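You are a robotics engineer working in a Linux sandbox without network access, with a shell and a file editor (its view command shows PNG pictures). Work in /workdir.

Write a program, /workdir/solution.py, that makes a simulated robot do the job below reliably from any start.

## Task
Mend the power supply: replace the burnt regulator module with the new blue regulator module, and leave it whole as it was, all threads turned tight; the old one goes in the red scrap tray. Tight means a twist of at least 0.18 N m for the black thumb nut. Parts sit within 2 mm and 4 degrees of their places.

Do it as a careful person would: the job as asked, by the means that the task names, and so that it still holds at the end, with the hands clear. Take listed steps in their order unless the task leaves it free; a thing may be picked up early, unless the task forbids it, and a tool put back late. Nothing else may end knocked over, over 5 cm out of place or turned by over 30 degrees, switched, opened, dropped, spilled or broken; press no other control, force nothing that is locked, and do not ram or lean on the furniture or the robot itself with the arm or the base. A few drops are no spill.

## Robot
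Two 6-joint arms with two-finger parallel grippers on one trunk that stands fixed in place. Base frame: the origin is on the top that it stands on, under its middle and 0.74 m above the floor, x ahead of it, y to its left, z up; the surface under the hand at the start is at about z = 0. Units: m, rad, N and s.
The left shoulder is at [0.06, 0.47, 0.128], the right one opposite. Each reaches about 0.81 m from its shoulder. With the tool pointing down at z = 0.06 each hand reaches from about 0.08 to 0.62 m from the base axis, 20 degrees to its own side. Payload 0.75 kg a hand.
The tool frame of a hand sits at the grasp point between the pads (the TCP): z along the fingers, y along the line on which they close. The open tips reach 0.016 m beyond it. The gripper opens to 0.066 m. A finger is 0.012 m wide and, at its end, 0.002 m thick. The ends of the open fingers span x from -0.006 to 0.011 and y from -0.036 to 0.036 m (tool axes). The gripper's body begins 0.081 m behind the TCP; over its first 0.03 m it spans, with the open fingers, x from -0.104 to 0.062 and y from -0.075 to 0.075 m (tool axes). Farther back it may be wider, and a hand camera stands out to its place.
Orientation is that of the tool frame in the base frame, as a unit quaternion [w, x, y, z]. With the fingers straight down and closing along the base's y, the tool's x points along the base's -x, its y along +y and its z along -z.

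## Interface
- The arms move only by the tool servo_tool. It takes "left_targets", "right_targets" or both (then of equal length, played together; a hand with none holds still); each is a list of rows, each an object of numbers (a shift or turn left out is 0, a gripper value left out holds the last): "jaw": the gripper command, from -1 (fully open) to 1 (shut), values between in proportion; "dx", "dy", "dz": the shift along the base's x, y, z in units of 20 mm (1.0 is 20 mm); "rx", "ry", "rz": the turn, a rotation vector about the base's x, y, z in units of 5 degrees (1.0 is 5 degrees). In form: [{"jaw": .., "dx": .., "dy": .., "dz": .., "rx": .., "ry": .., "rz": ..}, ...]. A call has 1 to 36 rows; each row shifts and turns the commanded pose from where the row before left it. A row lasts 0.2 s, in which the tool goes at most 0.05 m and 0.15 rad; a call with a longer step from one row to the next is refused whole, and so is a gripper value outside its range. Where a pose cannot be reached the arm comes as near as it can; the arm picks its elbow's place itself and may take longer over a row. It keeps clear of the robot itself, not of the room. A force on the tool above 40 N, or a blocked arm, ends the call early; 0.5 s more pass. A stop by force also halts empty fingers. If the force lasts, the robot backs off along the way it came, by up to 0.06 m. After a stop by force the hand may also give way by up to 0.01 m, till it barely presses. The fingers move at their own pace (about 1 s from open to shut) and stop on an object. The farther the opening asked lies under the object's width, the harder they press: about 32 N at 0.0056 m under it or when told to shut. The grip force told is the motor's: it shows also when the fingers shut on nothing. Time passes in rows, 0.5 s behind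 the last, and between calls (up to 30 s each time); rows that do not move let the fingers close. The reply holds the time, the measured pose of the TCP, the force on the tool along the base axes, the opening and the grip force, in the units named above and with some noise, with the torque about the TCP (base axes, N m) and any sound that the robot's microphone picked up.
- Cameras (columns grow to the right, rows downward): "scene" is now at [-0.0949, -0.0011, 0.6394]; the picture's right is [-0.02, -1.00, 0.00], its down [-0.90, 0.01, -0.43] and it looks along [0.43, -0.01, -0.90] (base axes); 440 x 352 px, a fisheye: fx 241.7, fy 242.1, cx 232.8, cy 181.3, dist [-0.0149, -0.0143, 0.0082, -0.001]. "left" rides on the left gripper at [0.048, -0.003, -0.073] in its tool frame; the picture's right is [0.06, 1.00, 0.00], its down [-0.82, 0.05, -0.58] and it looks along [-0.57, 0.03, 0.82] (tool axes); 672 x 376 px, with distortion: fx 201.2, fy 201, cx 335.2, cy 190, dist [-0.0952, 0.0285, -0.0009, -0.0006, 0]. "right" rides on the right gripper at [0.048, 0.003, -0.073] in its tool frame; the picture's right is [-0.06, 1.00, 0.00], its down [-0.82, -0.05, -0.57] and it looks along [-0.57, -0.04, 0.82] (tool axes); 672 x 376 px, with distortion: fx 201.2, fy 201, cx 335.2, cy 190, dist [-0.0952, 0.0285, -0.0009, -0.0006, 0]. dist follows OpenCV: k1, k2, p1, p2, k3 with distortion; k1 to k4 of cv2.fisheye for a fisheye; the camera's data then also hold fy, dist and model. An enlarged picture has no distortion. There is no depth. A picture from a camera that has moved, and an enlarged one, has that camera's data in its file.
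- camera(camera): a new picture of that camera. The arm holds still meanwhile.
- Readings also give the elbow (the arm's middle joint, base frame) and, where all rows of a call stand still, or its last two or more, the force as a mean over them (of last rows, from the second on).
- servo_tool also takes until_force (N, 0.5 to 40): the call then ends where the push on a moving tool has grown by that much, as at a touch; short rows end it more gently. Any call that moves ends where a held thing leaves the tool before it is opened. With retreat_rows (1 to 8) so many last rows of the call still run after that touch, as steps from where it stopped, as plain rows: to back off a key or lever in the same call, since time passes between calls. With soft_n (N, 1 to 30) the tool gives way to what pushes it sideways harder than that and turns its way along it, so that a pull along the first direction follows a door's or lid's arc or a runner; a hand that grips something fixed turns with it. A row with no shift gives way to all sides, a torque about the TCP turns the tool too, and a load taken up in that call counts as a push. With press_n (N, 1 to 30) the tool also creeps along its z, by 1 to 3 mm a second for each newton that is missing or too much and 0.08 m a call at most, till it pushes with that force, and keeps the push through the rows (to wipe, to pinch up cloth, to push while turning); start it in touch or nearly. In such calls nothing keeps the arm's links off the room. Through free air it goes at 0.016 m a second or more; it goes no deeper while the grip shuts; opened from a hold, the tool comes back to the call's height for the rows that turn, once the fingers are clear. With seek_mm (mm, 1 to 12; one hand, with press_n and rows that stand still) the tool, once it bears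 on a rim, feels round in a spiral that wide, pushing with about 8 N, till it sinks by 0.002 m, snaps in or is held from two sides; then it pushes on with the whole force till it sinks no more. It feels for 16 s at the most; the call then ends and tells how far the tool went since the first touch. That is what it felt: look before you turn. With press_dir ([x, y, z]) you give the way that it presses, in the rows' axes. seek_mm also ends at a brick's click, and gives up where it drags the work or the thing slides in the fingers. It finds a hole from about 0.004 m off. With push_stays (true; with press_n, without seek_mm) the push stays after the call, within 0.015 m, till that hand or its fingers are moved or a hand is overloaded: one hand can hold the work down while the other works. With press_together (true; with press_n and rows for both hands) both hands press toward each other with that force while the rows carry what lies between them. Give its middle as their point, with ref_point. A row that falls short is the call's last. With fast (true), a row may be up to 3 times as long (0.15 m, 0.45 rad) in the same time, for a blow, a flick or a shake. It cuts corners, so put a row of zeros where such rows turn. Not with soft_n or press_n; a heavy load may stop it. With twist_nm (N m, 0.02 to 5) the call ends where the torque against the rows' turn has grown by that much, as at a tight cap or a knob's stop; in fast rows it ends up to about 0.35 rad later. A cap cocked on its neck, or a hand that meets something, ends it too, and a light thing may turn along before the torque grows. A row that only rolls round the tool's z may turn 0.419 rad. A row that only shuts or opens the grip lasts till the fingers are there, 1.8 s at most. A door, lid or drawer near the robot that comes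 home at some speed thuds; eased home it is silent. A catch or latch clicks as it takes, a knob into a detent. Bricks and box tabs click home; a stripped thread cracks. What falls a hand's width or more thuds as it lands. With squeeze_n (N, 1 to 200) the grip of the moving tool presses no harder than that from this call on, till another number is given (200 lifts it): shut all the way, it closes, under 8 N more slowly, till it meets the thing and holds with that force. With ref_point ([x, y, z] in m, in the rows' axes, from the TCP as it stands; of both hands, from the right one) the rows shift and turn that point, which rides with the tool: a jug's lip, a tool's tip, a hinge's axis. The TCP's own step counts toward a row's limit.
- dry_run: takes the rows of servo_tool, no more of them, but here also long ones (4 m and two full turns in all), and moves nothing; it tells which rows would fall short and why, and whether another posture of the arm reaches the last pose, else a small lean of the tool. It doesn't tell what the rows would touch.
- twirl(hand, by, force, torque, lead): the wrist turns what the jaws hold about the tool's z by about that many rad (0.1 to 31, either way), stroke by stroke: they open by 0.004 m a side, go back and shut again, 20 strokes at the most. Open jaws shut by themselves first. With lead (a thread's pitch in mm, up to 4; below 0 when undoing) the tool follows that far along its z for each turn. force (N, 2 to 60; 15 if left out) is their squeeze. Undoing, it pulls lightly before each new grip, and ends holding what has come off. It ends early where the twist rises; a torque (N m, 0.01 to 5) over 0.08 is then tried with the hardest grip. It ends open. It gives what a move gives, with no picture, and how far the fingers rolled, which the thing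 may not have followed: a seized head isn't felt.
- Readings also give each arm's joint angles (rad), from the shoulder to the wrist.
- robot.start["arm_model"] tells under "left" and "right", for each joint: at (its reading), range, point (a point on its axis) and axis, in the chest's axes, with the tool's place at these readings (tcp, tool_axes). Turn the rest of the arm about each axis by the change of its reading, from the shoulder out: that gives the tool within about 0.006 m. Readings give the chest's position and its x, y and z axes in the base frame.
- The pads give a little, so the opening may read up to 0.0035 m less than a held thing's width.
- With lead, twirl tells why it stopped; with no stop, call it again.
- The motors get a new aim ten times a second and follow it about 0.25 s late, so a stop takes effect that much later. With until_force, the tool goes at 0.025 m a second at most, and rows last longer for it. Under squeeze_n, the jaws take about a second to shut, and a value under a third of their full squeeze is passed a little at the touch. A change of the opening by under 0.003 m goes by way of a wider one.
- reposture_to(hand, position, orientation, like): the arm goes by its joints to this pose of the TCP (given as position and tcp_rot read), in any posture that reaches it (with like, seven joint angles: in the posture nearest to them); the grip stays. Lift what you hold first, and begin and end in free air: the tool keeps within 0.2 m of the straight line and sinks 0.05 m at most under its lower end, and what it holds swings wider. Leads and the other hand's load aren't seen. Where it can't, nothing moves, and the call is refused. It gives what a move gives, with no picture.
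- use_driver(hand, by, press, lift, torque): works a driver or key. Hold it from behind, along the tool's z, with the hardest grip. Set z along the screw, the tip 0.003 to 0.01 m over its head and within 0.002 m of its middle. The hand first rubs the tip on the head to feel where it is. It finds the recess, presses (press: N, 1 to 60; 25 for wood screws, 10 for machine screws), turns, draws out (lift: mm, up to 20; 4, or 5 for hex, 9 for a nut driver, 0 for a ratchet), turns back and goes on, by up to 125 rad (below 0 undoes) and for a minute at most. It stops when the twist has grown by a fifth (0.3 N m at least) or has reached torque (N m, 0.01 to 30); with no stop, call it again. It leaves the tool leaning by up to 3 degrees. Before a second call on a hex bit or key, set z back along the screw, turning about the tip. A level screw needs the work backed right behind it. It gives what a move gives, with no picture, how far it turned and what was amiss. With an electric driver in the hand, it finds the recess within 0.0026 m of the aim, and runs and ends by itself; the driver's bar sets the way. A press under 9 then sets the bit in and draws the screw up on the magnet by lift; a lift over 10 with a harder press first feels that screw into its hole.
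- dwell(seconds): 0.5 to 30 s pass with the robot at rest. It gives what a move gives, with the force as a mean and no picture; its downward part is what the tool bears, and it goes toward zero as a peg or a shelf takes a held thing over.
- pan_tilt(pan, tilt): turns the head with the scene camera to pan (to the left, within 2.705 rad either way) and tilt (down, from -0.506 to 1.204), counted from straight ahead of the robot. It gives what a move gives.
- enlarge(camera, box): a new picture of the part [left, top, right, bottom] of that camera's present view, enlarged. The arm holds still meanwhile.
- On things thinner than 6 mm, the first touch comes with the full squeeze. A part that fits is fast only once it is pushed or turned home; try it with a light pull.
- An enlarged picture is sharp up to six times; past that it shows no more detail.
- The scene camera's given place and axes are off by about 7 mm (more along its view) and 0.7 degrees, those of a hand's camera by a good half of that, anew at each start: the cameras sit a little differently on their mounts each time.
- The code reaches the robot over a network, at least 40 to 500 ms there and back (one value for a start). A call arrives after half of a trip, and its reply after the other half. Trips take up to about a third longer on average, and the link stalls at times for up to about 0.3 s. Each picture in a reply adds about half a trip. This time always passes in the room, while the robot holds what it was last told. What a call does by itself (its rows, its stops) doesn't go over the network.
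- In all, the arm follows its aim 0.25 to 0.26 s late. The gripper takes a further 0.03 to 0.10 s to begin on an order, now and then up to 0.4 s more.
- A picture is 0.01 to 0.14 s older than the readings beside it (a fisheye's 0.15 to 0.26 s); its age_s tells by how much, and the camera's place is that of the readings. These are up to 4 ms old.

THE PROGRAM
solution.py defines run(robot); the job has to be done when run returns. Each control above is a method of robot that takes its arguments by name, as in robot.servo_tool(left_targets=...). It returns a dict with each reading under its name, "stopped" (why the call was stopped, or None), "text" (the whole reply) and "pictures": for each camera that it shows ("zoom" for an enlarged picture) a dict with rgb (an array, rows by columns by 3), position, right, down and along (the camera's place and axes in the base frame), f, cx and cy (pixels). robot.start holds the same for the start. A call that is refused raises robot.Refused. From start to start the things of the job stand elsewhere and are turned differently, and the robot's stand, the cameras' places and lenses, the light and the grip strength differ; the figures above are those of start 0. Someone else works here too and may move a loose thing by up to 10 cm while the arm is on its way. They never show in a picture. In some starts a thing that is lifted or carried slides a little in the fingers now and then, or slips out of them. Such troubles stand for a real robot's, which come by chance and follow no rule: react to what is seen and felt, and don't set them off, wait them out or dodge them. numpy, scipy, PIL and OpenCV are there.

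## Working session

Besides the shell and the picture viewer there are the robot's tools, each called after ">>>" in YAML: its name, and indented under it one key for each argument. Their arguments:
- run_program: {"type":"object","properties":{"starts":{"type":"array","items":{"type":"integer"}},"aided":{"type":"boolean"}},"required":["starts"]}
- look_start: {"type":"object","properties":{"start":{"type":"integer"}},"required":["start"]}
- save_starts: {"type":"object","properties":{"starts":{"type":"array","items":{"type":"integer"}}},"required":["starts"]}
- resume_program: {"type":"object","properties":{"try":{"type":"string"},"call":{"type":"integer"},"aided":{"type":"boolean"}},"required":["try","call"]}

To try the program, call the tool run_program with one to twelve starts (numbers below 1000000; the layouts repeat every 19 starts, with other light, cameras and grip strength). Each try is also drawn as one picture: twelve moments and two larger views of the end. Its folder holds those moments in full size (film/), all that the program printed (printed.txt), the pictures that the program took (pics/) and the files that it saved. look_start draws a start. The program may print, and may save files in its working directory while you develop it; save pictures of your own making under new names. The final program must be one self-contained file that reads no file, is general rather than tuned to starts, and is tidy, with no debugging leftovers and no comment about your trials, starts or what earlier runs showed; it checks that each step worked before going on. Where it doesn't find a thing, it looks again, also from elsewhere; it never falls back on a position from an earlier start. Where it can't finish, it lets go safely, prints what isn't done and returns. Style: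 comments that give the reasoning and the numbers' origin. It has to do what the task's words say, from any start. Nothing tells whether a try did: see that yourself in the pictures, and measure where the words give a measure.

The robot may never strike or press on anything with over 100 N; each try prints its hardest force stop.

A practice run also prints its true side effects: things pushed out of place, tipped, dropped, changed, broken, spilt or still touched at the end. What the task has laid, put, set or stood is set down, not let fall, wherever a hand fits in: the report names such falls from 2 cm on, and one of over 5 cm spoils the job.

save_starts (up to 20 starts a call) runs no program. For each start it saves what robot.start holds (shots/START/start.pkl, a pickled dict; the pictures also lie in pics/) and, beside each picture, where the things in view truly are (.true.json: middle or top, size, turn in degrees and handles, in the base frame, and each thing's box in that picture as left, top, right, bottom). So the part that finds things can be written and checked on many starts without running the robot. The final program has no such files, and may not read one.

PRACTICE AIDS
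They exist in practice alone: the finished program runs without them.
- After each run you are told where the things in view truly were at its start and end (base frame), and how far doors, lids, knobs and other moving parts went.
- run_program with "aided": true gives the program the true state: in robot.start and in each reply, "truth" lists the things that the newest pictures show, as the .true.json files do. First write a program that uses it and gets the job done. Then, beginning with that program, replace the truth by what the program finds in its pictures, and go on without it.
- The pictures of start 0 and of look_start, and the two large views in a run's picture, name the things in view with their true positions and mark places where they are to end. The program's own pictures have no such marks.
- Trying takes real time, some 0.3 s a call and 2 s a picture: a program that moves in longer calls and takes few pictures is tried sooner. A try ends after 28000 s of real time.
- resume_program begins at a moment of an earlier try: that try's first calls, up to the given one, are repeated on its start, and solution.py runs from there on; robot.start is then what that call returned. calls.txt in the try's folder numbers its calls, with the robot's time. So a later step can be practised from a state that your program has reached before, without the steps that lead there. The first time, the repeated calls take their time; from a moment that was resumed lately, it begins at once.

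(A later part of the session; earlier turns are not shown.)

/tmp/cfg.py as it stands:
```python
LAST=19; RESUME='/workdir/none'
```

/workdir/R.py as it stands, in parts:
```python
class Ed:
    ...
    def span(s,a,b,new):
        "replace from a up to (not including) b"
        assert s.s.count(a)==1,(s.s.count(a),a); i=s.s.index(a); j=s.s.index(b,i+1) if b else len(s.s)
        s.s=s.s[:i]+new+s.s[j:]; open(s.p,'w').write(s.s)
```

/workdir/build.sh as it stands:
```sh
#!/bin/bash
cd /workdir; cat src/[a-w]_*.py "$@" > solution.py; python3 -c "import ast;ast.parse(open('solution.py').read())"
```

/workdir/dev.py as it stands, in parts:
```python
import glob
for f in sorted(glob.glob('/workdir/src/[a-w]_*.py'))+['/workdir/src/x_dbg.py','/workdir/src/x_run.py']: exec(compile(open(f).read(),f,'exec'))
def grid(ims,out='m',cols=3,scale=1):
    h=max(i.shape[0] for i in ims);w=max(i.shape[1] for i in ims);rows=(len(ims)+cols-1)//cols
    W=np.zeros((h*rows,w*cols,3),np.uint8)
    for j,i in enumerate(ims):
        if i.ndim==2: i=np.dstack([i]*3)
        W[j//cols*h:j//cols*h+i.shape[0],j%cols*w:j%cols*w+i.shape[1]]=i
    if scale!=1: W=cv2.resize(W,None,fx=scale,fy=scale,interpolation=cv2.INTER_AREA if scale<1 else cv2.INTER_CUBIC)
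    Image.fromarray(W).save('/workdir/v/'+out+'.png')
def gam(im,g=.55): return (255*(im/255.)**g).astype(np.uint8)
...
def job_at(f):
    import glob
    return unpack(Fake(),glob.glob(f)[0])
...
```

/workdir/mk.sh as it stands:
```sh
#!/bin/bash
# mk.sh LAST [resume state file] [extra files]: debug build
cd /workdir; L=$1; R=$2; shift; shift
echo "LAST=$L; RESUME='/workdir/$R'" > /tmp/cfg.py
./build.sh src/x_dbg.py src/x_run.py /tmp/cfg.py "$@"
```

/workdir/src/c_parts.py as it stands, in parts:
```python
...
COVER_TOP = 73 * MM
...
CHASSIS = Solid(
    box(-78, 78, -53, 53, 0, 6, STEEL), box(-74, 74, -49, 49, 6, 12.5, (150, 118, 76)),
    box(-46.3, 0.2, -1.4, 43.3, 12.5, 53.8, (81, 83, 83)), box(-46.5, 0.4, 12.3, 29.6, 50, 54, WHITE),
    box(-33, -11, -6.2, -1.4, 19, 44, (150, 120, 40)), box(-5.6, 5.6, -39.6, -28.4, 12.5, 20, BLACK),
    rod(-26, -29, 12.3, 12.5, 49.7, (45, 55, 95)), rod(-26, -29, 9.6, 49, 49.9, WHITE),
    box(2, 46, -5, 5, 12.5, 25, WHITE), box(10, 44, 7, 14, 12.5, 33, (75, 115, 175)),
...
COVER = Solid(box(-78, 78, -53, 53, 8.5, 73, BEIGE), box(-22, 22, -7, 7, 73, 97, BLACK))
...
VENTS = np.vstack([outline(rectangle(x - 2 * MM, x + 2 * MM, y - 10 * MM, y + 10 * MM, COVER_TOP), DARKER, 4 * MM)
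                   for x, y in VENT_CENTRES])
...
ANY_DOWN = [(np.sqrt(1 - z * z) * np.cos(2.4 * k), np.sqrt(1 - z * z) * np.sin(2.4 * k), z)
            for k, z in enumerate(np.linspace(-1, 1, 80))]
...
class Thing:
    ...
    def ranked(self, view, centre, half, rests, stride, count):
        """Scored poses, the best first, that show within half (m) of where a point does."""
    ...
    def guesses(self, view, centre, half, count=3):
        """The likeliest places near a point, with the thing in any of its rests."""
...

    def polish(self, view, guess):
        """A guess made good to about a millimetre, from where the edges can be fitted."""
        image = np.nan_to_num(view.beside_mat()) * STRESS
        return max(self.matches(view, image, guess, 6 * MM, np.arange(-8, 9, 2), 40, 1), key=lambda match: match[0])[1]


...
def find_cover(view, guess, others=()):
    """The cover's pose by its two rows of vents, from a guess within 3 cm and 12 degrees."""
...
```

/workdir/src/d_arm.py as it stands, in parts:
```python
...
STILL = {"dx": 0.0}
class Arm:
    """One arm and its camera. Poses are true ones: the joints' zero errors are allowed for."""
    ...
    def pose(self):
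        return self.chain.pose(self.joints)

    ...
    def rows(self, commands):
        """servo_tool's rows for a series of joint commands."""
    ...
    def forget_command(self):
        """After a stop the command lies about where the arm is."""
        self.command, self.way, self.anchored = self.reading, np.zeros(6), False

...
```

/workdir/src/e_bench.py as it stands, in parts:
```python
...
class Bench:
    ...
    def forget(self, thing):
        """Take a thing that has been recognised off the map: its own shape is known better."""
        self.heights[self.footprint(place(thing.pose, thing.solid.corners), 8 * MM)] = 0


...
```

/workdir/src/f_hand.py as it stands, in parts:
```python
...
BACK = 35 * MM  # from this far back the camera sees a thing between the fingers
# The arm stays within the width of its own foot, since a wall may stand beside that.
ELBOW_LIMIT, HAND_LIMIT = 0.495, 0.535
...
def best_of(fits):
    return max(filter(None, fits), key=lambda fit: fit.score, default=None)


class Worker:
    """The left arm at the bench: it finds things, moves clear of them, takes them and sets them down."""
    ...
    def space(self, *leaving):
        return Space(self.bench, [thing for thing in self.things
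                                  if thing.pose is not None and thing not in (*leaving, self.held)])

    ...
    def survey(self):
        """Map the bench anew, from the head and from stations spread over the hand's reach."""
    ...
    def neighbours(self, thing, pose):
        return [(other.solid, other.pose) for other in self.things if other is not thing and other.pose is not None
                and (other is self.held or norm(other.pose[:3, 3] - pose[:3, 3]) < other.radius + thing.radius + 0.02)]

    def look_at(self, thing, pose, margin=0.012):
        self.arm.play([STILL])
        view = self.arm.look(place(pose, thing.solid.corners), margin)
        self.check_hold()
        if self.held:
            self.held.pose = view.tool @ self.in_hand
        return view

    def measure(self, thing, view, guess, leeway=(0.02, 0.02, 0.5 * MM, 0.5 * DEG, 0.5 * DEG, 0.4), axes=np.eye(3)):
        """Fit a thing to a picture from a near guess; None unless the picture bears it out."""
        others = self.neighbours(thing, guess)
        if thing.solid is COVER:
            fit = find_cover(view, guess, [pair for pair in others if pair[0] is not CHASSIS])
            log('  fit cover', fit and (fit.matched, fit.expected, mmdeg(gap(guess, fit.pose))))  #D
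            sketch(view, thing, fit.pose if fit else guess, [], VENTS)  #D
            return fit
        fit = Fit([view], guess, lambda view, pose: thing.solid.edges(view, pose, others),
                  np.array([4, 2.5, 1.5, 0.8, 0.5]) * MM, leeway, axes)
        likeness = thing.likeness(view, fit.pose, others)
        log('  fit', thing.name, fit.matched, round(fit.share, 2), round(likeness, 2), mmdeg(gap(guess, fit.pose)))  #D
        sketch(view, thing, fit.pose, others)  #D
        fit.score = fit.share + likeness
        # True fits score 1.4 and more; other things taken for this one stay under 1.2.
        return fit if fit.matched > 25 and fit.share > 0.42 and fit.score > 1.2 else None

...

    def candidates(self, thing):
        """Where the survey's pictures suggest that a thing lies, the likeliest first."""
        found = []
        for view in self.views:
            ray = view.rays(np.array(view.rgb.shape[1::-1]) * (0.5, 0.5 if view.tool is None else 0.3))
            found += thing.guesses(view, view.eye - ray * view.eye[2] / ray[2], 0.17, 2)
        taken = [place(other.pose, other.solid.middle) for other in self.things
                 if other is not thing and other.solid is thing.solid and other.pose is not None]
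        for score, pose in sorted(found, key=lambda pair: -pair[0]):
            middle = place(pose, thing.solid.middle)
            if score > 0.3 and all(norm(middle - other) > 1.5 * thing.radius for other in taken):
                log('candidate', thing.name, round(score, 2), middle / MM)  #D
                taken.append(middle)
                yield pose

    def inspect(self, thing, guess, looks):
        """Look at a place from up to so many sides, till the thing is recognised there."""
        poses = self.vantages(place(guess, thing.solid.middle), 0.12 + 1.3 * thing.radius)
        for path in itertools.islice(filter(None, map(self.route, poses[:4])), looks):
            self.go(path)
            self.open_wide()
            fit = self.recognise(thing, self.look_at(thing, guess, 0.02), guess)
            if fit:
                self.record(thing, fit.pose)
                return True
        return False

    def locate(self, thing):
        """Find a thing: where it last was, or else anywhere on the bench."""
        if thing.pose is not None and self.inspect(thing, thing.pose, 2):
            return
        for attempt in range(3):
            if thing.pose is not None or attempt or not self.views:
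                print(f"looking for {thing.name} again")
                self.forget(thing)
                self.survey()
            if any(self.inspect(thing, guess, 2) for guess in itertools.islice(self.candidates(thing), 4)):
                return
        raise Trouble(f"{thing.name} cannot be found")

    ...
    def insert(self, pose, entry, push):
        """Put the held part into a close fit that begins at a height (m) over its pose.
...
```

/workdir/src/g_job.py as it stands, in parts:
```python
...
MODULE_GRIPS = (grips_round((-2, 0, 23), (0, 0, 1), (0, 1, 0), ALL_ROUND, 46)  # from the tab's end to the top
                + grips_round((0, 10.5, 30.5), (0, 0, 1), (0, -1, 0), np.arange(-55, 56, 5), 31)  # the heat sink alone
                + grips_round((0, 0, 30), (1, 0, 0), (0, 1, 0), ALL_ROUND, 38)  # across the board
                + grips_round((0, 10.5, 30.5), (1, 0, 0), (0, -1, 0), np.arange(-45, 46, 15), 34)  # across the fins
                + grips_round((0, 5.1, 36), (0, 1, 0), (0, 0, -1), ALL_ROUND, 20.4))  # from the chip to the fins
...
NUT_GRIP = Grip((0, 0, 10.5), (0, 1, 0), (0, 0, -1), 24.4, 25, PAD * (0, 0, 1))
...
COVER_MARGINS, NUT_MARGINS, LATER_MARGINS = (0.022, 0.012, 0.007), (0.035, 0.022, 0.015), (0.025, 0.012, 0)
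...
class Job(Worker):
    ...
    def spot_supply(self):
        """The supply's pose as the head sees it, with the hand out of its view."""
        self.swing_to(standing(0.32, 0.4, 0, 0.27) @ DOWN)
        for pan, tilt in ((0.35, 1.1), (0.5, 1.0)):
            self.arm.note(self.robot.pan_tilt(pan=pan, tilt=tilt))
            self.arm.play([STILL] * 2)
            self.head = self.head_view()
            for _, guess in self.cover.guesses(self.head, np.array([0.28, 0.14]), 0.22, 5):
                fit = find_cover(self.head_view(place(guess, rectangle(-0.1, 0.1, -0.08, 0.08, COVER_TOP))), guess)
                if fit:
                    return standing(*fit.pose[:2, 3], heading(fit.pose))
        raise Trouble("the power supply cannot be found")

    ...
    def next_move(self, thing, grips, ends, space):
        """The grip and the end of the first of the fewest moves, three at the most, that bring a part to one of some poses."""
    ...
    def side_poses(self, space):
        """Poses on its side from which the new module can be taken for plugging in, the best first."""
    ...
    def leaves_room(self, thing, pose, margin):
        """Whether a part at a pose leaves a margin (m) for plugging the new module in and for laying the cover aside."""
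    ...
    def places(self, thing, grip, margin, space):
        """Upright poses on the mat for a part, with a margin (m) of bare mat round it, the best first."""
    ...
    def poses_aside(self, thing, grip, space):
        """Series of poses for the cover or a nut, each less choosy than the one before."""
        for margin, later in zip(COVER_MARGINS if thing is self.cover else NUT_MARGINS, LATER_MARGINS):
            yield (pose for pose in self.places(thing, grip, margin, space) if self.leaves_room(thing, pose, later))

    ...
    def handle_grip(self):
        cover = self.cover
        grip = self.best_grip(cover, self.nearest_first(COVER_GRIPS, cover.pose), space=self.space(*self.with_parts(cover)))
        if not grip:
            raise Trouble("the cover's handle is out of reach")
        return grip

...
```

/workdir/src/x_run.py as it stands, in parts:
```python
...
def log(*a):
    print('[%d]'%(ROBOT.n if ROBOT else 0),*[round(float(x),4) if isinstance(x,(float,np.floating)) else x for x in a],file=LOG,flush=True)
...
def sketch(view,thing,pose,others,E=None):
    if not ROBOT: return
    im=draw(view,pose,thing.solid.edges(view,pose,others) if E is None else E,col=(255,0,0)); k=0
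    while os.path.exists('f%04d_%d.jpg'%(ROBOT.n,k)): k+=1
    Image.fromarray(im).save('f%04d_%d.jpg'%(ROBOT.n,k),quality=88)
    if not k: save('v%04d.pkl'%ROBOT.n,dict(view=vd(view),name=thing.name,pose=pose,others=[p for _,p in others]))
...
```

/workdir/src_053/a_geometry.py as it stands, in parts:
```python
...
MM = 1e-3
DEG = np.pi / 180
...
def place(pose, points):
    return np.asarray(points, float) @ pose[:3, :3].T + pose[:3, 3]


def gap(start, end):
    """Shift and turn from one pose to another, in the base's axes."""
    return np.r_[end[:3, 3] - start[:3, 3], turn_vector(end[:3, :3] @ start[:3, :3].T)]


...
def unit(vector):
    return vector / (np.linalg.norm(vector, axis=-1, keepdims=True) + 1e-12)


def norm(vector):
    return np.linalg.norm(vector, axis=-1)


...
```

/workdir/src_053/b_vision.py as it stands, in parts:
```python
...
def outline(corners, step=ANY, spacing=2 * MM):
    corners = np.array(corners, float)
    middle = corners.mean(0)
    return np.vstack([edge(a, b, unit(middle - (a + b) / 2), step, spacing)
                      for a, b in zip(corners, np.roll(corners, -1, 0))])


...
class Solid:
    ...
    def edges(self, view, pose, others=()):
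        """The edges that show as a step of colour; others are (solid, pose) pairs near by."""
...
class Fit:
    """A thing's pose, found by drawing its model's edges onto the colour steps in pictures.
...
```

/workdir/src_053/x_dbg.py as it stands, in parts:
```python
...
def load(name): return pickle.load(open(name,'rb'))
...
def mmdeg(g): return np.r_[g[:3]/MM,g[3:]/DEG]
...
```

```bash
cd /workdir && cat > /tmp/ed2.py <<'E'
import sys; sys.path.insert(0,'/workdir'); from R import Ed
r=Ed('g_job')
r('np.array([0.28, 0.14]), 0.22, 5)','np.array([0.28, 0.14, 0.04]), 0.22, 5)')
r=Ed('f_hand')
r.span('''    def measure(self''','''    def candidates(''','''    def measure(self, thing, view, guess, leeway=None, axes=np.eye(3)):
        """Fit a thing to a picture from a near guess; None unless the picture bears it out."""
        others = self.neighbours(thing, guess)
        if thing.solid is COVER and unit(view.eye - place(guess, (0, 0, COVER_TOP))) @ guess[:3, 2] > 0.45:
            fit = find_cover(view, guess, [pair for pair in others if pair[0] is not CHASSIS])
            log('  fit cover', fit and (fit.matched, fit.expected, mmdeg(gap(guess, fit.pose))))  #D
            sketch(view, thing, fit.pose if fit else guess, [], VENTS)  #D
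            return fit
        fit = Fit([view], guess, lambda view, pose: thing.solid.edges(view, pose, others),
                  np.array([4, 2.5, 1.5, 0.8, 0.5]) * MM, leeway or (FREE if thing.fallen else LEVEL), axes)
        likeness = thing.likeness(view, fit.pose, others)
        log('  fit', thing.name, fit.matched, round(fit.share, 2), round(likeness, 2), mmdeg(gap(guess, fit.pose)))  #D
        sketch(view, thing, fit.pose, others)  #D
        fit.score = fit.share + likeness
        # True fits score 1.4 and more; other things taken for this one stay under 1.2.
        return fit if fit.matched > 25 and fit.share > 0.42 and fit.score > 1.2 else None

    def recognise(self, thing, view, guess):
        """The thing in a picture, at a guessed pose or within a few centimetres of it."""
        fits, middle = [self.measure(thing, view, guess)], place(guess, thing.solid.middle)
        if not fits[0] or fits[0].share < 0.8:
            starts = [thing.polish(view, pose) for _, pose in thing.guesses(view, middle, 0.03, 1)]
            fits += [self.measure(thing, view, start) for start in starts]
        if thing.fallen and not any(fit and fit.share > 0.8 for fit in fits):
            fits += [self.measure(thing, view, start) for start in thing.tumbles(view, middle)]
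        return best_of(fits)

''')
r('''# The arm stays''','''# How far a fit may stray from its guess (m and rad): for a thing that lies level, and for one that may lean.
LEVEL, FREE = (0.02, 0.02, 0.5 * MM, 0.5 * DEG, 0.5 * DEG, 0.4), (0.02,) * 3 + (0.3,) * 3
# The arm stays''')
r('''self.look_at(thing, guess, 0.02), guess)''','''self.look_at(thing, guess, 0.035 if thing.fallen else 0.02), guess)''')
r('''                self.forget(thing)
                self.survey()
''','''                self.forget(thing)
                self.survey()
            thing.fallen |= attempt > 0 and thing.mount is None
''')
r=Ed('c_parts')
r('''    def polish(''','''    def tumbles(self, view, centre):
        """The likeliest poses near a point for a thing that may lean any way, drawn onto its outline."""
        found = self.ranked(view, centre, 0.04, map(self.resting, ANY_DOWN), 20, 1)
        return [Fit([view], pose, self.solid.edges, np.array([0.15, 0.1, 0.06]) * self.radius).pose for _, pose in found[:10]]

    def polish(''')
E
python3 /tmp/ed2.py; cat > src/x_drop.py <<'E'

# drop harness: DROPS = {thing name: [n-th long carry moves at which to drop]}
_play=Arm.play; _go=Worker.go; DS={'n':{}, 'arm':None}
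def play(self,rows,**o):
    if DS['arm'] is not None:
        k=DS['arm']; DS['arm']=None; rows=[dict(r) for r in rows[:k+2]]; rows[k]['jaw']=-1.0
        _play(self,rows+[STILL]*3); log('DROP at row',k,self.pose[:3,3]/MM); _play(self,[{'jaw':1.0}]); self.forget_command(); return 'dropped'
    return _play(self,rows,**o)
def go(self,path,**o):
    t=self.held
    if t and t.mount is None and len(path)>=8 and norm(self.arm.chain.pose(path[-1])[:2,3]-self.arm.pose[:2,3])>.04:
        n=DS['n'][t.name]=DS['n'].get(t.name,0)+1
        if n in DROPS.get(t.name,()):
            P=np.array([self.arm.chain.pose(q)[:3,3] for q in path]); rng=np.random.default_rng(int(abs(self.arm.zero[0])*1e7)+n+SEED)
            d=norm(P[:,:2]-self.chassis.pose[:2,3]); near=np.flatnonzero((d<NEAR[1])&(d>NEAR[0])); near=near[near<min(len(path)-2,30)]
            if len(near): DS['arm']=int(rng.choice(near))
    return _go(self,path,**o)
Arm.play=play; Worker.go=go
E
echo "DROPS={'the cover':(1,3,5),'the burnt module':(1,)}; SEED=0; NEAR=(0.02,0.2)" > /tmp/drop.py; ./mk.sh 7 none src/x_drop.py /tmp/drop.py; cat > /tmp/t6.py <<'E'
exec(open('/workdir/dev.py').read())
import time
job=job_at('runs/053_start14/state02.pkl'); job.berths=list(job.places(job.cover,job.handle_grip(),.012,job.space(job.new))); space=job.space(job.new)
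P=list(job.side_poses(space)); t=time.time()
for m in LATER_MARGINS:
    E=[p for p in P if job.leaves_room(job.new,p,m)]; print(m,len(E),time.time()-t)
E=[p for p in P if job.leaves_room(job.new,p,.025)]; print(job.next_move(job.new,MODULE_GRIPS,E,space)[1],time.time()-t)
job.new.pose=E[0]
for n in job.nuts:
    p=next(p for s in job.poses_aside(n,NUT_GRIP,job.space(n)) for p in s); n.mount=None; n.pose=p; print(p[:3,3],time.time()-t)
print(next(p for s in job.poses_aside(job.cover,job.handle_grip(),job.space(job.cover)) for p in s)[:3,3],time.time()-t)
E
python3 /tmp/t6.py
```

```text
0.025 33 0.16078877449035645
0.012 33 0.310779333114624
0 33 0.32344722747802734
[[ 0.12  0.    0.99  0.36]
 [-0.99  0.    0.12  0.22]
 [ 0.   -1.    0.    0.02]
 [ 0.    0.    0.    1.  ]] 4.0263261795043945
[0.38 0.26 0.  ] 8.228193998336792
[0.12 0.18 0.  ] 10.417921543121338
[ 0.36  0.14 -0.01] 10.596707820892334
```

```bash
cd /workdir && echo "DROPS={'the cover':(1,2),'the burnt module':(1,)}; SEED=0; NEAR=(0.03,0.16)" > /tmp/drop.py; ./mk.sh 7 none src/x_drop.py /tmp/drop.py
```

```text
(no output)
```

>>> run_program:
  starts: [1,2,3,4,14,16,8,12]
  aided: true

```text
start 1: the program ran to its end; ended at 1221 s after 645 calls; force stops 0; side effects: none; picture: runs/054_start1/film.png
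truly, at the start (base frame, m): power supply chassis middle [0.377, 0.088, 0.042], turned -28.0 degrees; power supply cover middle [0.377, 0.088, 0.053], turned -28.0 degrees; blue regulator module middle [0.22, 0.002, 0.01], turned -169.0 degrees; black thumb nut middle [0.325, 0.115, 0.079], turned -28.0 degrees; black thumb nut middle [0.428, 0.061, 0.079], turned -28.0 degrees; red scrap tray top [0.408, 0.271, 0.004], turned 64.0 degrees; serial card middle [0.298, -0.127, 0.044], turned -90.0 degrees; video card middle [0.266, -0.127, 0.044], turned -90.0 degrees; processor card middle [0.33, -0.127, 0.044], turned -90.0 degrees; memory card middle [0.234, -0.127, 0.044], turned -90.0 degrees; sound card middle [0.362, -0.127, 0.044], turned -90.0 degrees; program card middle [0.394, -0.127, 0.044], turned -90.0 degrees; pink card holder middle [0.315, -0.127, 0.018], turned -90.0 degrees; spacer sleeve middle [0.452, -0.078, 0.046], turned 90.0 degrees; pink module holder middle [0.285, 0.265, 0.011], turned -90.0 degrees; spacer sleeve middle [0.452, -0.124, 0.046], turned 90.0 degrees
truly, at the end (base frame, m): power supply chassis middle [0.374, 0.09, 0.042], turned -29.0 degrees; power supply cover middle [0.414, 0.227, 0.057], turned 7.0 degrees; blue regulator module middle [0.152, 0.098, 0.018], turned 50.0 degrees; black thumb nut middle [0.233, 0.058, 0.007], turned -36.0 degrees; black thumb nut middle [0.233, 0.139, 0.007], turned -72.0 degrees; burnt regulator module middle [0.4, 0.081, 0.041], turned -29.0 degrees; red scrap tray top [0.405, 0.308, 0.004], turned 70.0 degrees; power supply leaflet middle [0.62, 0.239, 0.133], turned -85.0 degrees; holding bar middle [0.34, -0.423, 0.018], turned -90.0 degrees; pink bar rest middle [0.34,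 -0.423, 0.007], turned -90.0 degrees; red scrap tray middle [0.405, 0.308, 0.014], turned -110.0 degrees; pink module holder middle [0.285, 0.265, 0.011], turned -90.0 degrees; video card middle [0.266, -0.127, 0.044], turned -90.0 degrees; serial card middle [0.298, -0.127, 0.044], turned -90.0 degrees; memory card middle [0.234, -0.127, 0.044], turned -90.0 degrees; processor card middle [0.33, -0.127, 0.044], turned -90.0 degrees
trouble: the cover slipped out of the fingers
looking for the cover again
trouble: the cover slipped out of the fingers
looking for the cover again
trouble: there is no room to turn the cover
looking for the cover again
trouble: there is no room to turn the cover
looking for the cover again
trouble: there is no room to turn the cover
looking for the cover again
looking for the cover again
trouble: there is no room to turn the cover
FAILED 5 lift the cover off 645 Trouble('gave up')

start 2: the program ran to its end; ended at 705 s after 438 calls; force stops 0; side effects: none; picture: runs/054_start2/film.png
truly, at the start (base frame, m): power supply chassis middle [0.298, 0.164, 0.042], turned -100.0 degrees; power supply cover middle [0.298, 0.164, 0.053], turned -100.0 degrees; blue regulator module middle [0.184, 0.231, 0.01], turned 20.0 degrees; black thumb nut middle [0.308, 0.221, 0.079], turned -100.0 degrees; black thumb nut middle [0.288, 0.107, 0.079], turned -100.0 degrees; red scrap tray top [0.279, 0.355, 0.004], turned 77.0 degrees; holding bar middle [0.24, -0.323, 0.018], turned -90.0 degrees; pink bar rest middle [0.24, -0.323, 0.007], turned -90.0 degrees; computer leaflet middle [0.514, -0.198, 0.133], turned -90.0 degrees; red scrap tray middle [0.279, 0.355, 0.014], turned -103.0 degrees; pink module holder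 middle [0.185, 0.365, 0.011], turned -90.0 degrees; power supply leaflet middle [0.529, 0.312, 0.133], turned -75.0 degrees; green blade fuse middle [0.352, -0.072, 0.024], turned -90.0 degrees
truly, at the end (base frame, m): power supply chassis middle [0.297, 0.164, 0.042], turned -100.0 degrees; power supply cover middle [0.133, 0.109, 0.064], turned -43.0 degrees; blue regulator module middle [0.089, 0.184, 0.018], turned -35.0 degrees; black thumb nut middle [0.375, 0.293, 0.007], turned -67.0 degrees; black thumb nut middle [0.147, 0.086, 0.007], turned -104.0 degrees; burnt regulator module middle [0.297, 0.136, 0.041], turned -100.0 degrees; red scrap tray top [0.279, 0.355, 0.004], turned 77.0 degrees; spacer sleeve middle [0.352, -0.024, 0.046], turned 90.0 degrees; spacer sleeve middle [0.352, 0.022, 0.046], turned 90.0 degrees; program card middle [0.294, -0.027, 0.044], turned -90.0 degrees; sound card middle [0.262, -0.027, 0.044], turned -90.0 degrees; green blade fuse middle [0.352, -0.072, 0.024], turned -90.0 degrees; processor card middle [0.23, -0.027, 0.044], turned -90.0 degrees; pink peg holder middle [0.352, -0.028, 0.013], turned -90.0 degrees; holding bar middle [0.24, -0.323, 0.018], turned -90.0 degrees; serial card middle [0.198, -0.027, 0.044], turned -90.0 degrees
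trouble: the cover slipped out of the fingers
looking for the cover again
trouble: there is no room to turn the cover
looking for the cover again
trouble: there is no room to turn the cover
looking for the cover again
trouble: there is no room to turn the cover
trouble: there is no room to turn the cover
trouble: there is no room to turn the cover
FAILED 5 lift the cover off 438 Trouble('gave up')

start 3: the program ran to its end; ended at 1653 s after 814 calls; force stops 0; side effects: psu block was pushed out of place; picture: runs/054_start3/film.png
truly, at the start (base frame, m): power supply chassis middle [0.254, 0.08, 0.042], turned -64.0 degrees; power supply cover middle [0.254, 0.08, 0.053], turned -64.0 degrees; blue regulator module middle [0.407, 0.017, 0.01], turned -5.0 degrees; black thumb nut middle [0.229, 0.132, 0.079], turned -64.0 degrees; black thumb nut middle [0.279, 0.027, 0.079], turned -64.0 degrees; red scrap tray top [0.427, 0.232, 0.004], turned 79.0 degrees; serial card middle [0.298, -0.127, 0.044], turned -90.0 degrees; video card middle [0.266, -0.127, 0.044], turned -90.0 degrees; processor card middle [0.33, -0.127, 0.044], turned -90.0 degrees; memory card middle [0.234, -0.127, 0.044], turned -90.0 degrees; sound card middle [0.362, -0.127, 0.044], turned -90.0 degrees; program card middle [0.394, -0.127, 0.044], turned -90.0 degrees; pink card holder middle [0.315, -0.127, 0.018], turned -90.0 degrees; spacer sleeve middle [0.452, -0.078, 0.046], turned 90.0 degrees; spacer sleeve middle [0.452, -0.124, 0.046], turned 90.0 degrees; green blade fuse middle [0.452, -0.172, 0.024], turned -90.0 degrees
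truly, at the end (base frame, m): power supply chassis middle [0.253, 0.087, 0.042], turned -85.0 degrees; power supply cover middle [0.387, 0.143, 0.072], turned -74.0 degrees; blue regulator module middle [0.08, 0.22, 0.018], turned -76.0 degrees; black thumb nut middle [0.418, 0.384, 0.007], turned -40.0 degrees; black thumb nut middle [0.121, 0.101, 0.007], turned -101.0 degrees; burnt regulator module middle [0.26, 0.06, 0.041], turned -85.0 degrees; red scrap tray top [0.43, 0.234, 0.004], turned 81.0 degrees; power supply leaflet middle [0.6, 0.206, 0.133], turned -92.0 degrees; holding bar middle [0.34, -0.423, 0.018], turned -90.0 degrees; red scrap tray middle [0.43, 0.234, 0.014], turned -99.0 degrees; pink bar rest middle [0.34, -0.423, 0.007], turned -90.0 degrees; pink module holder middle [0.24, 0.281, 0.011], turned -142.0 degrees; video card middle [0.266, -0.127, 0.044], turned -90.0 degrees; serial card middle [0.298, -0.127, 0.044], turned -90.0 degrees; memory card middle [0.234, -0.127, 0.044], turned -90.0 degrees; processor card middle [0.33, -0.127, 0.044], turned -90.0 degrees
trouble: the cover slipped out of the fingers
looking for the cover again
looking for the cover again
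looking for the cover again
trouble: the cover cannot be found
trouble: there is no room to turn the cover
looking for the cover again
trouble: there is no room to turn the cover
looking for the cover again
looking for the cover again
looking for the cover again
trouble: the cover cannot be found
trouble: there is no room to turn the cover
FAILED 5 lift the cover off 814 Trouble('gave up')

start 4: the program ran to its end; ended at 3692 s after 1026 calls; force stops 0; side effects: none; picture: runs/054_start4/film.png
truly, at the start (base frame, m): power supply chassis middle [0.262, 0.079, 0.042], turned -67.0 degrees; power supply cover middle [0.262, 0.079, 0.053], turned -67.0 degrees; blue regulator module middle [0.398, 0.037, 0.01], turned -116.0 degrees; black thumb nut middle [0.239, 0.132, 0.079], turned -67.0 degrees; black thumb nut middle [0.285, 0.025, 0.079], turned -67.0 degrees; red scrap tray top [0.405, 0.245, 0.004], turned -22.0 degrees; serial card middle [0.298, -0.127, 0.044], turned -90.0 degrees; video card middle [0.266, -0.127, 0.044], turned -90.0 degrees; processor card middle [0.33, -0.127, 0.044], turned -90.0 degrees; memory card middle [0.234, -0.127, 0.044], turned -90.0 degrees; sound card middle [0.362, -0.127, 0.044], turned -90.0 degrees; program card middle [0.394, -0.127, 0.044], turned -90.0 degrees; pink card holder middle [0.315, -0.127, 0.018], turned -90.0 degrees; spacer sleeve middle [0.452, -0.078, 0.046], turned 90.0 degrees; spacer sleeve middle [0.452, -0.124, 0.046], turned 90.0 degrees; pink module holder middle [0.285, 0.265, 0.011], turned -90.0 degrees
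truly, at the end (base frame, m): power supply chassis middle [0.26, 0.082, 0.042], turned -89.0 degrees; power supply cover middle [0.403, 0.085, 0.044], turned -90.0 degrees; blue regulator module middle [0.16, 0.177, 0.018], turned 74.0 degrees; black thumb nut middle [0.379, 0.398, 0.007], turned -68.0 degrees; black thumb nut middle [0.117, 0.079, 0.007], turned -116.0 degrees; burnt regulator module middle [0.335, 0.292, 0.018], turned 162.0 degrees; red scrap tray top [0.405, 0.245, 0.004], turned -22.0 degrees; spacer sleeve middle [0.452, -0.078, 0.046], turned 90.0 degrees; spacer sleeve middle [0.452, -0.124, 0.046], turned 90.0 degrees; program card middle [0.394, -0.127, 0.044], turned -90.0 degrees; sound card middle [0.362, -0.127, 0.044], turned -90.0 degrees; processor card middle [0.33, -0.127, 0.044], turned -90.0 degrees; pink peg holder middle [0.452, -0.128, 0.013], turned -90.0 degrees; green blade fuse middle [0.452, -0.172, 0.024], turned -90.0 degrees; serial card middle [0.298, -0.127, 0.044], turned -90.0 degrees; pink card holder middle [0.315, -0.127, 0.018], turned -90.0 degrees
trouble: the cover slipped out of the fingers
looking for the cover again
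trouble: the burnt module slipped out of the fingers
solution.py:1937: RuntimeWarning: Mean of empty slice.
  log('in tray', other.sum(), np.percentile(redness, [5, 25, 75]), [a.mean() - c for a, c in zip(np.nonzero(other), (37, 45))])  #D
  ret = ret.dtype.type(ret / rcount)
looking for the burnt module again
looking for the burnt module again
looking for the burnt module again
trouble: the burnt module cannot be found
looking for the burnt module again
looking for the burnt module again
trouble: the burnt module cannot be found
trouble: the burnt module is out of reach
looking for the burnt module again
trouble: the burnt module is out of reach
looking for the burnt module again
looking for the burnt module again
looking for the burnt module again
trouble: the burnt module cannot be found
FAILED 6 put the burnt module in the scrap tray 1026 Trouble('gave up')

start 14: the program ran to its end; ended at 797 s after 490 calls; force stops 0; side effects: none; picture: runs/054_start14/film.png
truly, at the start (base frame, m): power supply chassis middle [0.246, 0.155, 0.042], turned -84.0 degrees; power supply cover middle [0.246, 0.155, 0.053], turned -84.0 degrees; blue regulator module middle [0.397, 0.144, 0.01], turned 145.0 degrees; black thumb nut middle [0.241, 0.212, 0.079], turned -84.0 degrees; black thumb nut middle [0.252, 0.097, 0.079], turned -84.0 degrees; red scrap tray top [0.352, 0.368, 0.004], turned 129.0 degrees; holding bar middle [0.29, -0.323, 0.018], turned -90.0 degrees; pink bar rest middle [0.29, -0.323, 0.007], turned -90.0 degrees; red scrap tray middle [0.352, 0.368, 0.014], turned -51.0 degrees; pink module holder middle [0.235, 0.365, 0.011], turned -90.0 degrees; power supply leaflet middle [0.583, 0.319, 0.133], turned -98.0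 degrees; computer leaflet middle [0.564, -0.198, 0.133], turned -90.0 degrees; green blade fuse middle [0.402, -0.072, 0.024], turned -90.0 degrees
truly, at the end (base frame, m): power supply chassis middle [0.245, 0.16, 0.042], turned -82.0 degrees; power supply cover middle [0.415, 0.168, 0.053], turned -82.0 degrees; blue regulator module middle [0.113, 0.104, 0.018], turned 46.0 degrees; black thumb nut middle [0.112, 0.204, 0.007], turned -164.0 degrees; black thumb nut middle [0.391, 0.268, 0.007], turned -118.0 degrees; burnt regulator module middle [0.253, 0.134, 0.041], turned -82.0 degrees; red scrap tray top [0.352, 0.368, 0.004], turned 129.0 degrees; spacer sleeve middle [0.402, 0.022, 0.046], turned 90.0 degrees; power supply leaflet middle [0.583, 0.319, 0.133], turned -98.0 degrees; spacer sleeve middle [0.402, -0.024, 0.046], turned 90.0 degrees; holding bar middle [0.29, -0.323, 0.018], turned -90.0 degrees; program card middle [0.344, -0.027, 0.044], turned -90.0 degrees; pink bar rest middle [0.29, -0.323, 0.007], turned -90.0 degrees; sound card middle [0.312, -0.027, 0.044], turned -90.0 degrees; red scrap tray middle [0.352, 0.368, 0.014], turned -51.0 degrees; processor card middle [0.28, -0.027, 0.044], turned -90.0 degrees
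trouble: the cover slipped out of the fingers
looking for the cover again
trouble: there is no room to turn the cover
looking for the cover again
trouble: there is no room to turn the cover
trouble: there is no room to turn the cover
trouble: there is no room to turn the cover
trouble: there is no room to turn the cover
FAILED 5 lift the cover off 490 Trouble('gave up')

start 16: the program ran to its end; ended at 1021 s after 494 calls; force stops 0; side effects: none; picture: runs/054_start16/film.png
truly, at the start (base frame, m): power supply chassis middle [0.211, 0.09, 0.042], turned -105.0 degrees; power supply cover middle [0.211, 0.09, 0.053], turned -105.0 degrees; blue regulator module middle [0.363, 0.157, 0.01], turned -150.0 degrees; black thumb nut middle [0.227, 0.146, 0.079], turned -105.0 degrees; black thumb nut middle [0.196, 0.034, 0.079], turned -105.0 degrees; red scrap tray top [0.381, 0.288, 0.004], turned 103.0 degrees; holding bar middle [0.29, -0.423, 0.018], turned -90.0 degrees; pink bar rest middle [0.29, -0.423, 0.007], turned -90.0 degrees; computer leaflet middle [0.564, -0.298, 0.133], turned -90.0 degrees; red scrap tray middle [0.381, 0.288, 0.014], turned -77.0 degrees; power supply leaflet middle [0.577, 0.258, 0.133], turned -87.0 degrees; pink module holder middle [0.235, 0.265, 0.011], turned -90.0 degrees; green blade fuse middle [0.402, -0.172, 0.024], turned -90.0 degrees; program card middle [0.344, -0.127, 0.044], turned -90.0 degrees; spacer sleeve middle [0.402, -0.124, 0.046], turned 90.0 degrees; sound card middle [0.312, -0.127, 0.044], turned -90.0 degrees
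truly, at the end (base frame, m): power supply chassis middle [0.21, 0.093, 0.042], turned -104.0 degrees; power supply cover middle [0.367, 0.149, 0.053], turned -99.0 degrees; blue regulator module middle [0.405, 0.042, 0.01], turned 157.0 degrees; black thumb nut middle [0.31, 0.198, 0.007], turned -156.0 degrees; black thumb nut middle [0.069, 0.138, 0.007], turned -93.0 degrees; burnt regulator module middle [0.208, 0.066, 0.041], turned -104.0 degrees; red scrap tray top [0.382, 0.292, 0.004], turned 102.0 degrees; red scrap tray middle [0.382, 0.292, 0.014], turned -78.0 degrees; holding bar middle [0.29, -0.423, 0.018], turned -90.0 degrees; power supply leaflet middle [0.577, 0.258, 0.133], turned -87.0 degrees; pink bar rest middle [0.29, -0.423, 0.007], turned -90.0 degrees; pink module holder middle [0.235, 0.265, 0.011], turned -90.0 degrees; spacer sleeve middle [0.402, -0.078, 0.046], turned 90.0 degrees; spacer sleeve middle [0.402, -0.124, 0.046], turned 90.0 degrees; program card middle [0.344, -0.127, 0.044], turned -90.0 degrees; sound card middle [0.312, -0.127, 0.044], turned -90.0 degrees
trouble: the cover slipped out of the fingers
looking for the cover again
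looking for the cover again
trouble: there is no room to turn the cover
trouble: there is no room to turn the cover
trouble: there is no room to turn the cover
trouble: there is no room to turn the cover
trouble: there is no room to turn the cover
FAILED 5 lift the cover off 494 Trouble('gave up')

start 8: the program ran to its end; ended at 2289 s after 1023 calls; force stops 0; side effects: none; picture: runs/054_start8/film.png
truly, at the start (base frame, m): power supply chassis middle [0.324, 0.06, 0.042], turned -80.0 degrees; power supply cover middle [0.324, 0.06, 0.053], turned -80.0 degrees; blue regulator module middle [0.199, 0.243, 0.01], turned -176.0 degrees; black thumb nut middle [0.314, 0.117, 0.079], turned -80.0 degrees; black thumb nut middle [0.333, 0.003, 0.079], turned -80.0 degrees; red scrap tray top [0.4, 0.259, 0.004], turned 128.0 degrees; holding bar middle [0.34, -0.423, 0.018], turned -90.0 degrees; pink bar rest middle [0.34, -0.423, 0.007], turned -90.0 degrees; red scrap tray middle [0.4, 0.259, 0.014], turned -52.0 degrees; pink module holder middle [0.285, 0.265, 0.011], turned -90.0 degrees; computer leaflet middle [0.614, -0.298, 0.133], turned -90.0 degrees; power supply leaflet middle [0.638, 0.165, 0.133], turned -99.0 degrees; green blade fuse middle [0.452, -0.172, 0.024], turned -90.0 degrees; program card middle [0.394, -0.127, 0.044], turned -90.0 degrees; sound card middle [0.362, -0.127, 0.044], turned -90.0 degrees; processor card middle [0.33, -0.127, 0.044], turned -90.0 degrees
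truly, at the end (base frame, m): power supply chassis middle [0.315, 0.069, 0.042], turned -81.0 degrees; power supply cover middle [0.421, 0.156, 0.06], turned -66.0 degrees; blue regulator module middle [0.123, 0.097, 0.018], turned 33.0 degrees; black thumb nut middle [0.324, 0.195, 0.007], turned 173.0 degrees; black thumb nut middle [0.202, 0.098, 0.007], turned -135.0 degrees; burnt regulator module middle [0.324, 0.043, 0.041], turned -81.0 degrees; red scrap tray top [0.4, 0.259, 0.004], turned 127.0 degrees; spacer sleeve middle [0.452, -0.078, 0.046], turned 90.0 degrees; power supply leaflet middle [0.638, 0.165, 0.133], turned -99.0 degrees; holding bar middle [0.34, -0.423, 0.018], turned -90.0 degrees; spacer sleeve middle [0.452, -0.124, 0.046], turned 90.0 degrees; pink bar rest middle [0.34, -0.423, 0.007], turned -90.0 degrees; program card middle [0.394, -0.127, 0.044], turned -90.0 degrees; sound card middle [0.362, -0.127, 0.044], turned -90.0 degrees; processor card middle [0.33, -0.127, 0.044], turned -90.0 degrees; pink peg holder middle [0.452, -0.128, 0.013], turned -90.0 degrees
trouble: the new module slipped out of the fingers
looking for the new module again
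trouble: the new module is not where it was
looking for the new module again
trouble: the cover slipped out of the fingers
looking for the cover again
trouble: the cover slipped out of the fingers
looking for the cover again
trouble: there is no room to turn the cover
looking for the cover again
looking for the cover again
looking for the cover again
trouble: there is no room to turn the cover
looking for the cover again
looking for the cover again
looking for the cover again
trouble: the cover cannot be found
looking for the cover again
looking for the cover again
trouble: the cover cannot be found
FAILED 5 lift the cover off 1023 Trouble('gave up')

start 12: the program ran to its end; ended at 1131 s after 560 calls; force stops 0; side effects: none; picture: runs/054_start12/film.png
truly, at the start (base frame, m): power supply chassis middle [0.315, 0.053, 0.042], turned -137.0 degrees; power supply cover middle [0.315, 0.053, 0.053], turned -137.0 degrees; blue regulator module middle [0.143, 0.302, 0.01], turned -143.0 degrees; black thumb nut middle [0.358, 0.092, 0.079], turned -137.0 degrees; black thumb nut middle [0.273, 0.013, 0.079], turned -137.0 degrees; red scrap tray top [0.407, 0.221, 0.004], turned 81.0 degrees; sound card middle [0.362, -0.127, 0.044], turned -90.0 degrees; processor card middle [0.33, -0.127, 0.044], turned -90.0 degrees; program card middle [0.394, -0.127, 0.044], turned -90.0 degrees; serial card middle [0.298, -0.127, 0.044], turned -90.0 degrees; video card middle [0.266, -0.127, 0.044], turned -90.0 degrees; spacer sleeve middle [0.452, -0.078, 0.046], turned 90.0 degrees; spacer sleeve middle [0.452, -0.124, 0.046], turned 90.0 degrees; memory card middle [0.234, -0.127, 0.044], turned -90.0 degrees; pink card holder middle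 [0.315, -0.127, 0.018], turned -90.0 degrees; green blade fuse middle [0.452, -0.172, 0.024], turned -90.0 degrees
truly, at the end (base frame, m): power supply chassis middle [0.312, 0.058, 0.042], turned -135.0 degrees; power supply cover middle [0.358, 0.106, 0.075], turned 175.0 degrees; blue regulator module middle [0.126, 0.102, 0.018], turned 35.0 degrees; black thumb nut middle [0.305, 0.184, 0.007], turned -158.0 degrees; black thumb nut middle [0.206, 0.123, 0.007], turned -138.0 degrees; burnt regulator module middle [0.297, 0.035, 0.041], turned -135.0 degrees; red scrap tray top [0.407, 0.221, 0.004], turned 81.0 degrees; holding bar middle [0.34, -0.423, 0.018], turned -90.0 degrees; pink bar rest middle [0.34, -0.423, 0.007], turned -90.0 degrees; power supply leaflet middle [0.613, 0.218, 0.133], turned -102.0 degrees; red scrap tray middle [0.407, 0.221, 0.014], turned -99.0 degrees; video card middle [0.266, -0.127, 0.044], turned -90.0 degrees; serial card middle [0.298, -0.127, 0.044], turned -90.0 degrees; memory card middle [0.234, -0.127, 0.044], turned -90.0 degrees; processor card middle [0.33, -0.127, 0.044], turned -90.0 degrees; pink module holder middle [0.285, 0.265, 0.011], turned -90.0 degrees
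trouble: the cover slipped out of the fingers
looking for the cover again
trouble: the cover slipped out of the fingers
looking for the cover again
trouble: there is no room to turn the cover
trouble: there is no room to turn the cover
looking for the cover again
trouble: there is no room to turn the cover
looking for the cover again
trouble: there is no room to turn the cover
FAILED 5 lift the cover off 560 Trouble('gave up')
```

```bash
cd /workdir; for s in 1 2 3 14 16 8 12; do echo "## $s"; grep -a "DROP\|TROUBLE\|truth the cover\|candidate the cover" runs/054_start$s/log.txt | awk '/DROP/{f=1} f' | sed 's/array(//g; s/  */ /g' | cut -c1-110 | awk '/candidate/{c++; next} {print (c? "("c" cand) ":"") $0; c=0}' | head -9; done
```

```text
## 1
[353] DROP at row 7 [423.06 253.11 221.78]
[354] TROUBLE the cover slipped out of the fingers 11 ['.py", line 1890, in lift_cover', 'tion.py", line 1734,
(1 cand) [395] truth the cover [404.36 242.21 57.37] off [-12.64 0.21 0.37] yaw 1.0
[399] truth the cover [404.37 242.27 57.6 ] off [-12.63 0.27 0.6 ] yaw 1.0
[408] DROP at row 4 [411.84 232.7 212.17]
[409] TROUBLE the cover slipped out of the fingers 10 ['.py", line 1890, in lift_cover', 'tion.py", line 1734,
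(2 cand) [453] truth the cover [545.22 262.52 108.88] off [131.22 35.52 51.88] yaw 7.0
[453] TROUBLE there is no room to turn the cover 4 ['.py", line 1890, in lift_cover', 'tion.py", line 1734, in
(2 cand) [501] truth the cover [543.69 259.35 111.19] off [129.69 32.35 54.19] yaw 7.0
## 2
[309] DROP at row 15 [220.08 158.18 212.14]
[310] TROUBLE the cover slipped out of the fingers 11 ['.py", line 1890, in lift_cover', 'tion.py", line 1734,
(1 cand) [351] truth the cover [459.02 -38.82 137.4 ] off [ 326.02 -147.82 73.4 ] yaw -43.0
[351] TROUBLE there is no room to turn the cover 4 ['.py", line 1890, in lift_cover', 'tion.py", line 1734, in
(1 cand) [390] truth the cover [429.35 -8.79 171.98] off [ 296.35 -117.79 107.98] yaw -43.0
[390] TROUBLE there is no room to turn the cover 4 ['.py", line 1890, in lift_cover', 'tion.py", line 1734, in
(1 cand) [432] truth the cover [464.49 -66.36 113.46] off [ 331.49 -175.36 49.46] yaw -43.0
[432] TROUBLE there is no room to turn the cover 4 ['.py", line 1890, in lift_cover', 'tion.py", line 1734, in
[435] truth the cover [458.04 -70.76 136.4 ] off [ 325.04 -179.76 72.4 ] yaw -43.0
## 3
[409] DROP at row 6 [323.83 242.59 202.98]
[410] TROUBLE the cover slipped out of the fingers 11 ['.py", line 1890, in lift_cover', 'tion.py", line 1734,
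(12 cand) [574] TROUBLE the cover cannot be found 5 ['.py", line 1890, in lift_cover', 'tion.py", line 1734, in settle',
(3 cand) [583] truth the cover [566.96 201.19 158.51] off [179.96 58.19 86.51] yaw -74.0
[583] TROUBLE there is no room to turn the cover 4 ['.py", line 1890, in lift_cover', 'tion.py", line 1734, in
(3 cand) [637] truth the cover [567.62 201.37 158.7 ] off [180.62 58.37 86.7 ] yaw -74.0
[637] TROUBLE there is no room to turn the cover 4 ['.py", line 1890, in lift_cover', 'tion.py", line 1734, in
(12 cand) [805] TROUBLE the cover cannot be found 5 ['.py", line 1890, in lift_cover', 'tion.py", line 1734, in settle',
(3 cand) [814] truth the cover [567.71 200.82 158.41] off [180.71 57.82 86.41] yaw -74.0
## 14
[382] DROP at row 6 [362.74 136.98 183.4 ]
[383] TROUBLE the cover slipped out of the fingers 11 ['.py", line 1890, in lift_cover', 'tion.py", line 1734,
(2 cand) [430] truth the cover [508.04 -19.33 173.45] off [ 93.04 -187.33 120.45] yaw -82.0
[430] TROUBLE there is no room to turn the cover 4 ['.py", line 1890, in lift_cover', 'tion.py", line 1734, in
(3 cand) [481] truth the cover [401.84 161.51 51.08] off [-13.16 -6.49 -1.92] yaw -82.0
[481] TROUBLE there is no room to turn the cover 4 ['.py", line 1890, in lift_cover', 'tion.py", line 1734, in
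[484] truth the cover [402.25 160.81 51.17] off [-12.75 -7.19 -1.83] yaw -82.0
[484] TROUBLE there is no room to turn the cover 4 ['.py", line 1890, in lift_cover', 'tion.py", line 1734, in
[487] truth the cover [401.98 160.9 50.98] off [-13.02 -7.1 -2.02] yaw -82.0
## 16
[366] DROP at row 10 [308.41 216.05 220.19]
[367] TROUBLE the cover slipped out of the fingers 11 ['.py", line 1890, in lift_cover', 'tion.py", line 1734,
(8 cand) [482] truth the cover [355.45 151.26 53.6 ] off [-11.55 2.26 0.6 ] yaw -99.0
[482] TROUBLE there is no room to turn the cover 4 ['.py", line 1890, in lift_cover', 'tion.py", line 1734, in
[485] truth the cover [355.53 150.67 53.18] off [-11.47 1.67 0.18] yaw -99.0
[485] TROUBLE there is no room to turn the cover 4 ['.py", line 1890, in lift_cover', 'tion.py", line 1734, in
[488] truth the cover [355.8 150.8 52.84] off [-11.2 1.8 -0.16] yaw -99.0
[488] TROUBLE there is no room to turn the cover 4 ['.py", line 1890, in lift_cover', 'tion.py", line 1734, in
[491] truth the cover [355.57 150.67 52.78] off [-11.43 1.67 -0.22] yaw -99.0
## 8
[466] DROP at row 6 [418.15 212.25 191.59]
[467] TROUBLE the cover slipped out of the fingers 11 ['.py", line 1890, in lift_cover', 'tion.py", line 1734,
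(4 cand) [520] truth the cover [404.77 156.46 59.43] off [-1.23 5.46 -0.57] yaw -63.0
[524] truth the cover [404.52 156.49 59.86] off [-1.48 5.49 -0.14] yaw -63.0
[531] DROP at row 4 [423.21 178.95 184.22]
[532] TROUBLE the cover slipped out of the fingers 10 ['.py", line 1890, in lift_cover', 'tion.py", line 1734,
(3 cand) [582] truth the cover [472.99 218.93 173.93] off [ 51.99 62.93 113.93] yaw -66.0
[582] TROUBLE there is no room to turn the cover 4 ['.py", line 1890, in lift_cover', 'tion.py", line 1734, in
(9 cand) [729] truth the cover [536.13 301.34 151.62] off [115.13 145.34 91.62] yaw -66.0
## 12
[346] DROP at row 4 [370.8 133.26 218.65]
[347] TROUBLE the cover slipped out of the fingers 11 ['.py", line 1890, in lift_cover', 'tion.py", line 1734,
(1 cand) [388] truth the cover [342.71 99.81 75.16] off [-6.29 -4.19 -0.84] yaw -164.0
[392] truth the cover [343.03 99.35 75.32] off [-5.97 -4.65 -0.68] yaw -164.0
[398] DROP at row 6 [375.14 175.63 213.48]
[399] TROUBLE the cover slipped out of the fingers 10 ['.py", line 1890, in lift_cover', 'tion.py", line 1734,
(4 cand) [452] truth the cover [567.46 341.25 62.27] off [209.46 235.25 -12.73] yaw 175.0
[452] TROUBLE there is no room to turn the cover 4 ['.py", line 1890, in lift_cover', 'tion.py", line 1734, in
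[455] truth the cover [578.46 313.18 138.19] off [220.46 207.18 63.19] yaw 175.0
```

```bash
cd /workdir && cat > /tmp/t7.py <<'E'
exec(open('/workdir/dev.py').read())
ims=[]
for s in (1,2,3,14,16,8,12,4):
    fs=sorted(glob.glob('runs/054_start%d/survey*.pkl'%s),key=lambda f:int(f.split('survey')[1][:-4])); print(s,[f.split('survey')[1][:-4] for f in fs])
    im=gam(load(fs[-1])['head']['rgb'],.8)[40:380,40:400].copy(); im=cv2.resize(im,None,fx=1.15,fy=1.15); cv2.putText(im,str(s),(5,20),0,.7,(255,255,0),2); ims.append(im)
grid(ims,cols=4)
E
python3 /tmp/t7.py
```

```text
1 ['70', '392', '447', '495', '543', '591', '639']
2 ['67', '348', '387', '426']
3 ['70', '448', '502', '556', '625', '679', '733', '787']
14 ['63', '421', '466']
16 ['67', '405', '462']
8 ['70', '133', '183', '505', '570', '618', '672', '726', '771', '825', '879', '951', '1005']
12 ['70', '385', '437', '491', '545']
4 ['70', '417', '499', '553', '607', '687', '741', '835', '900', '954', '1008']
```

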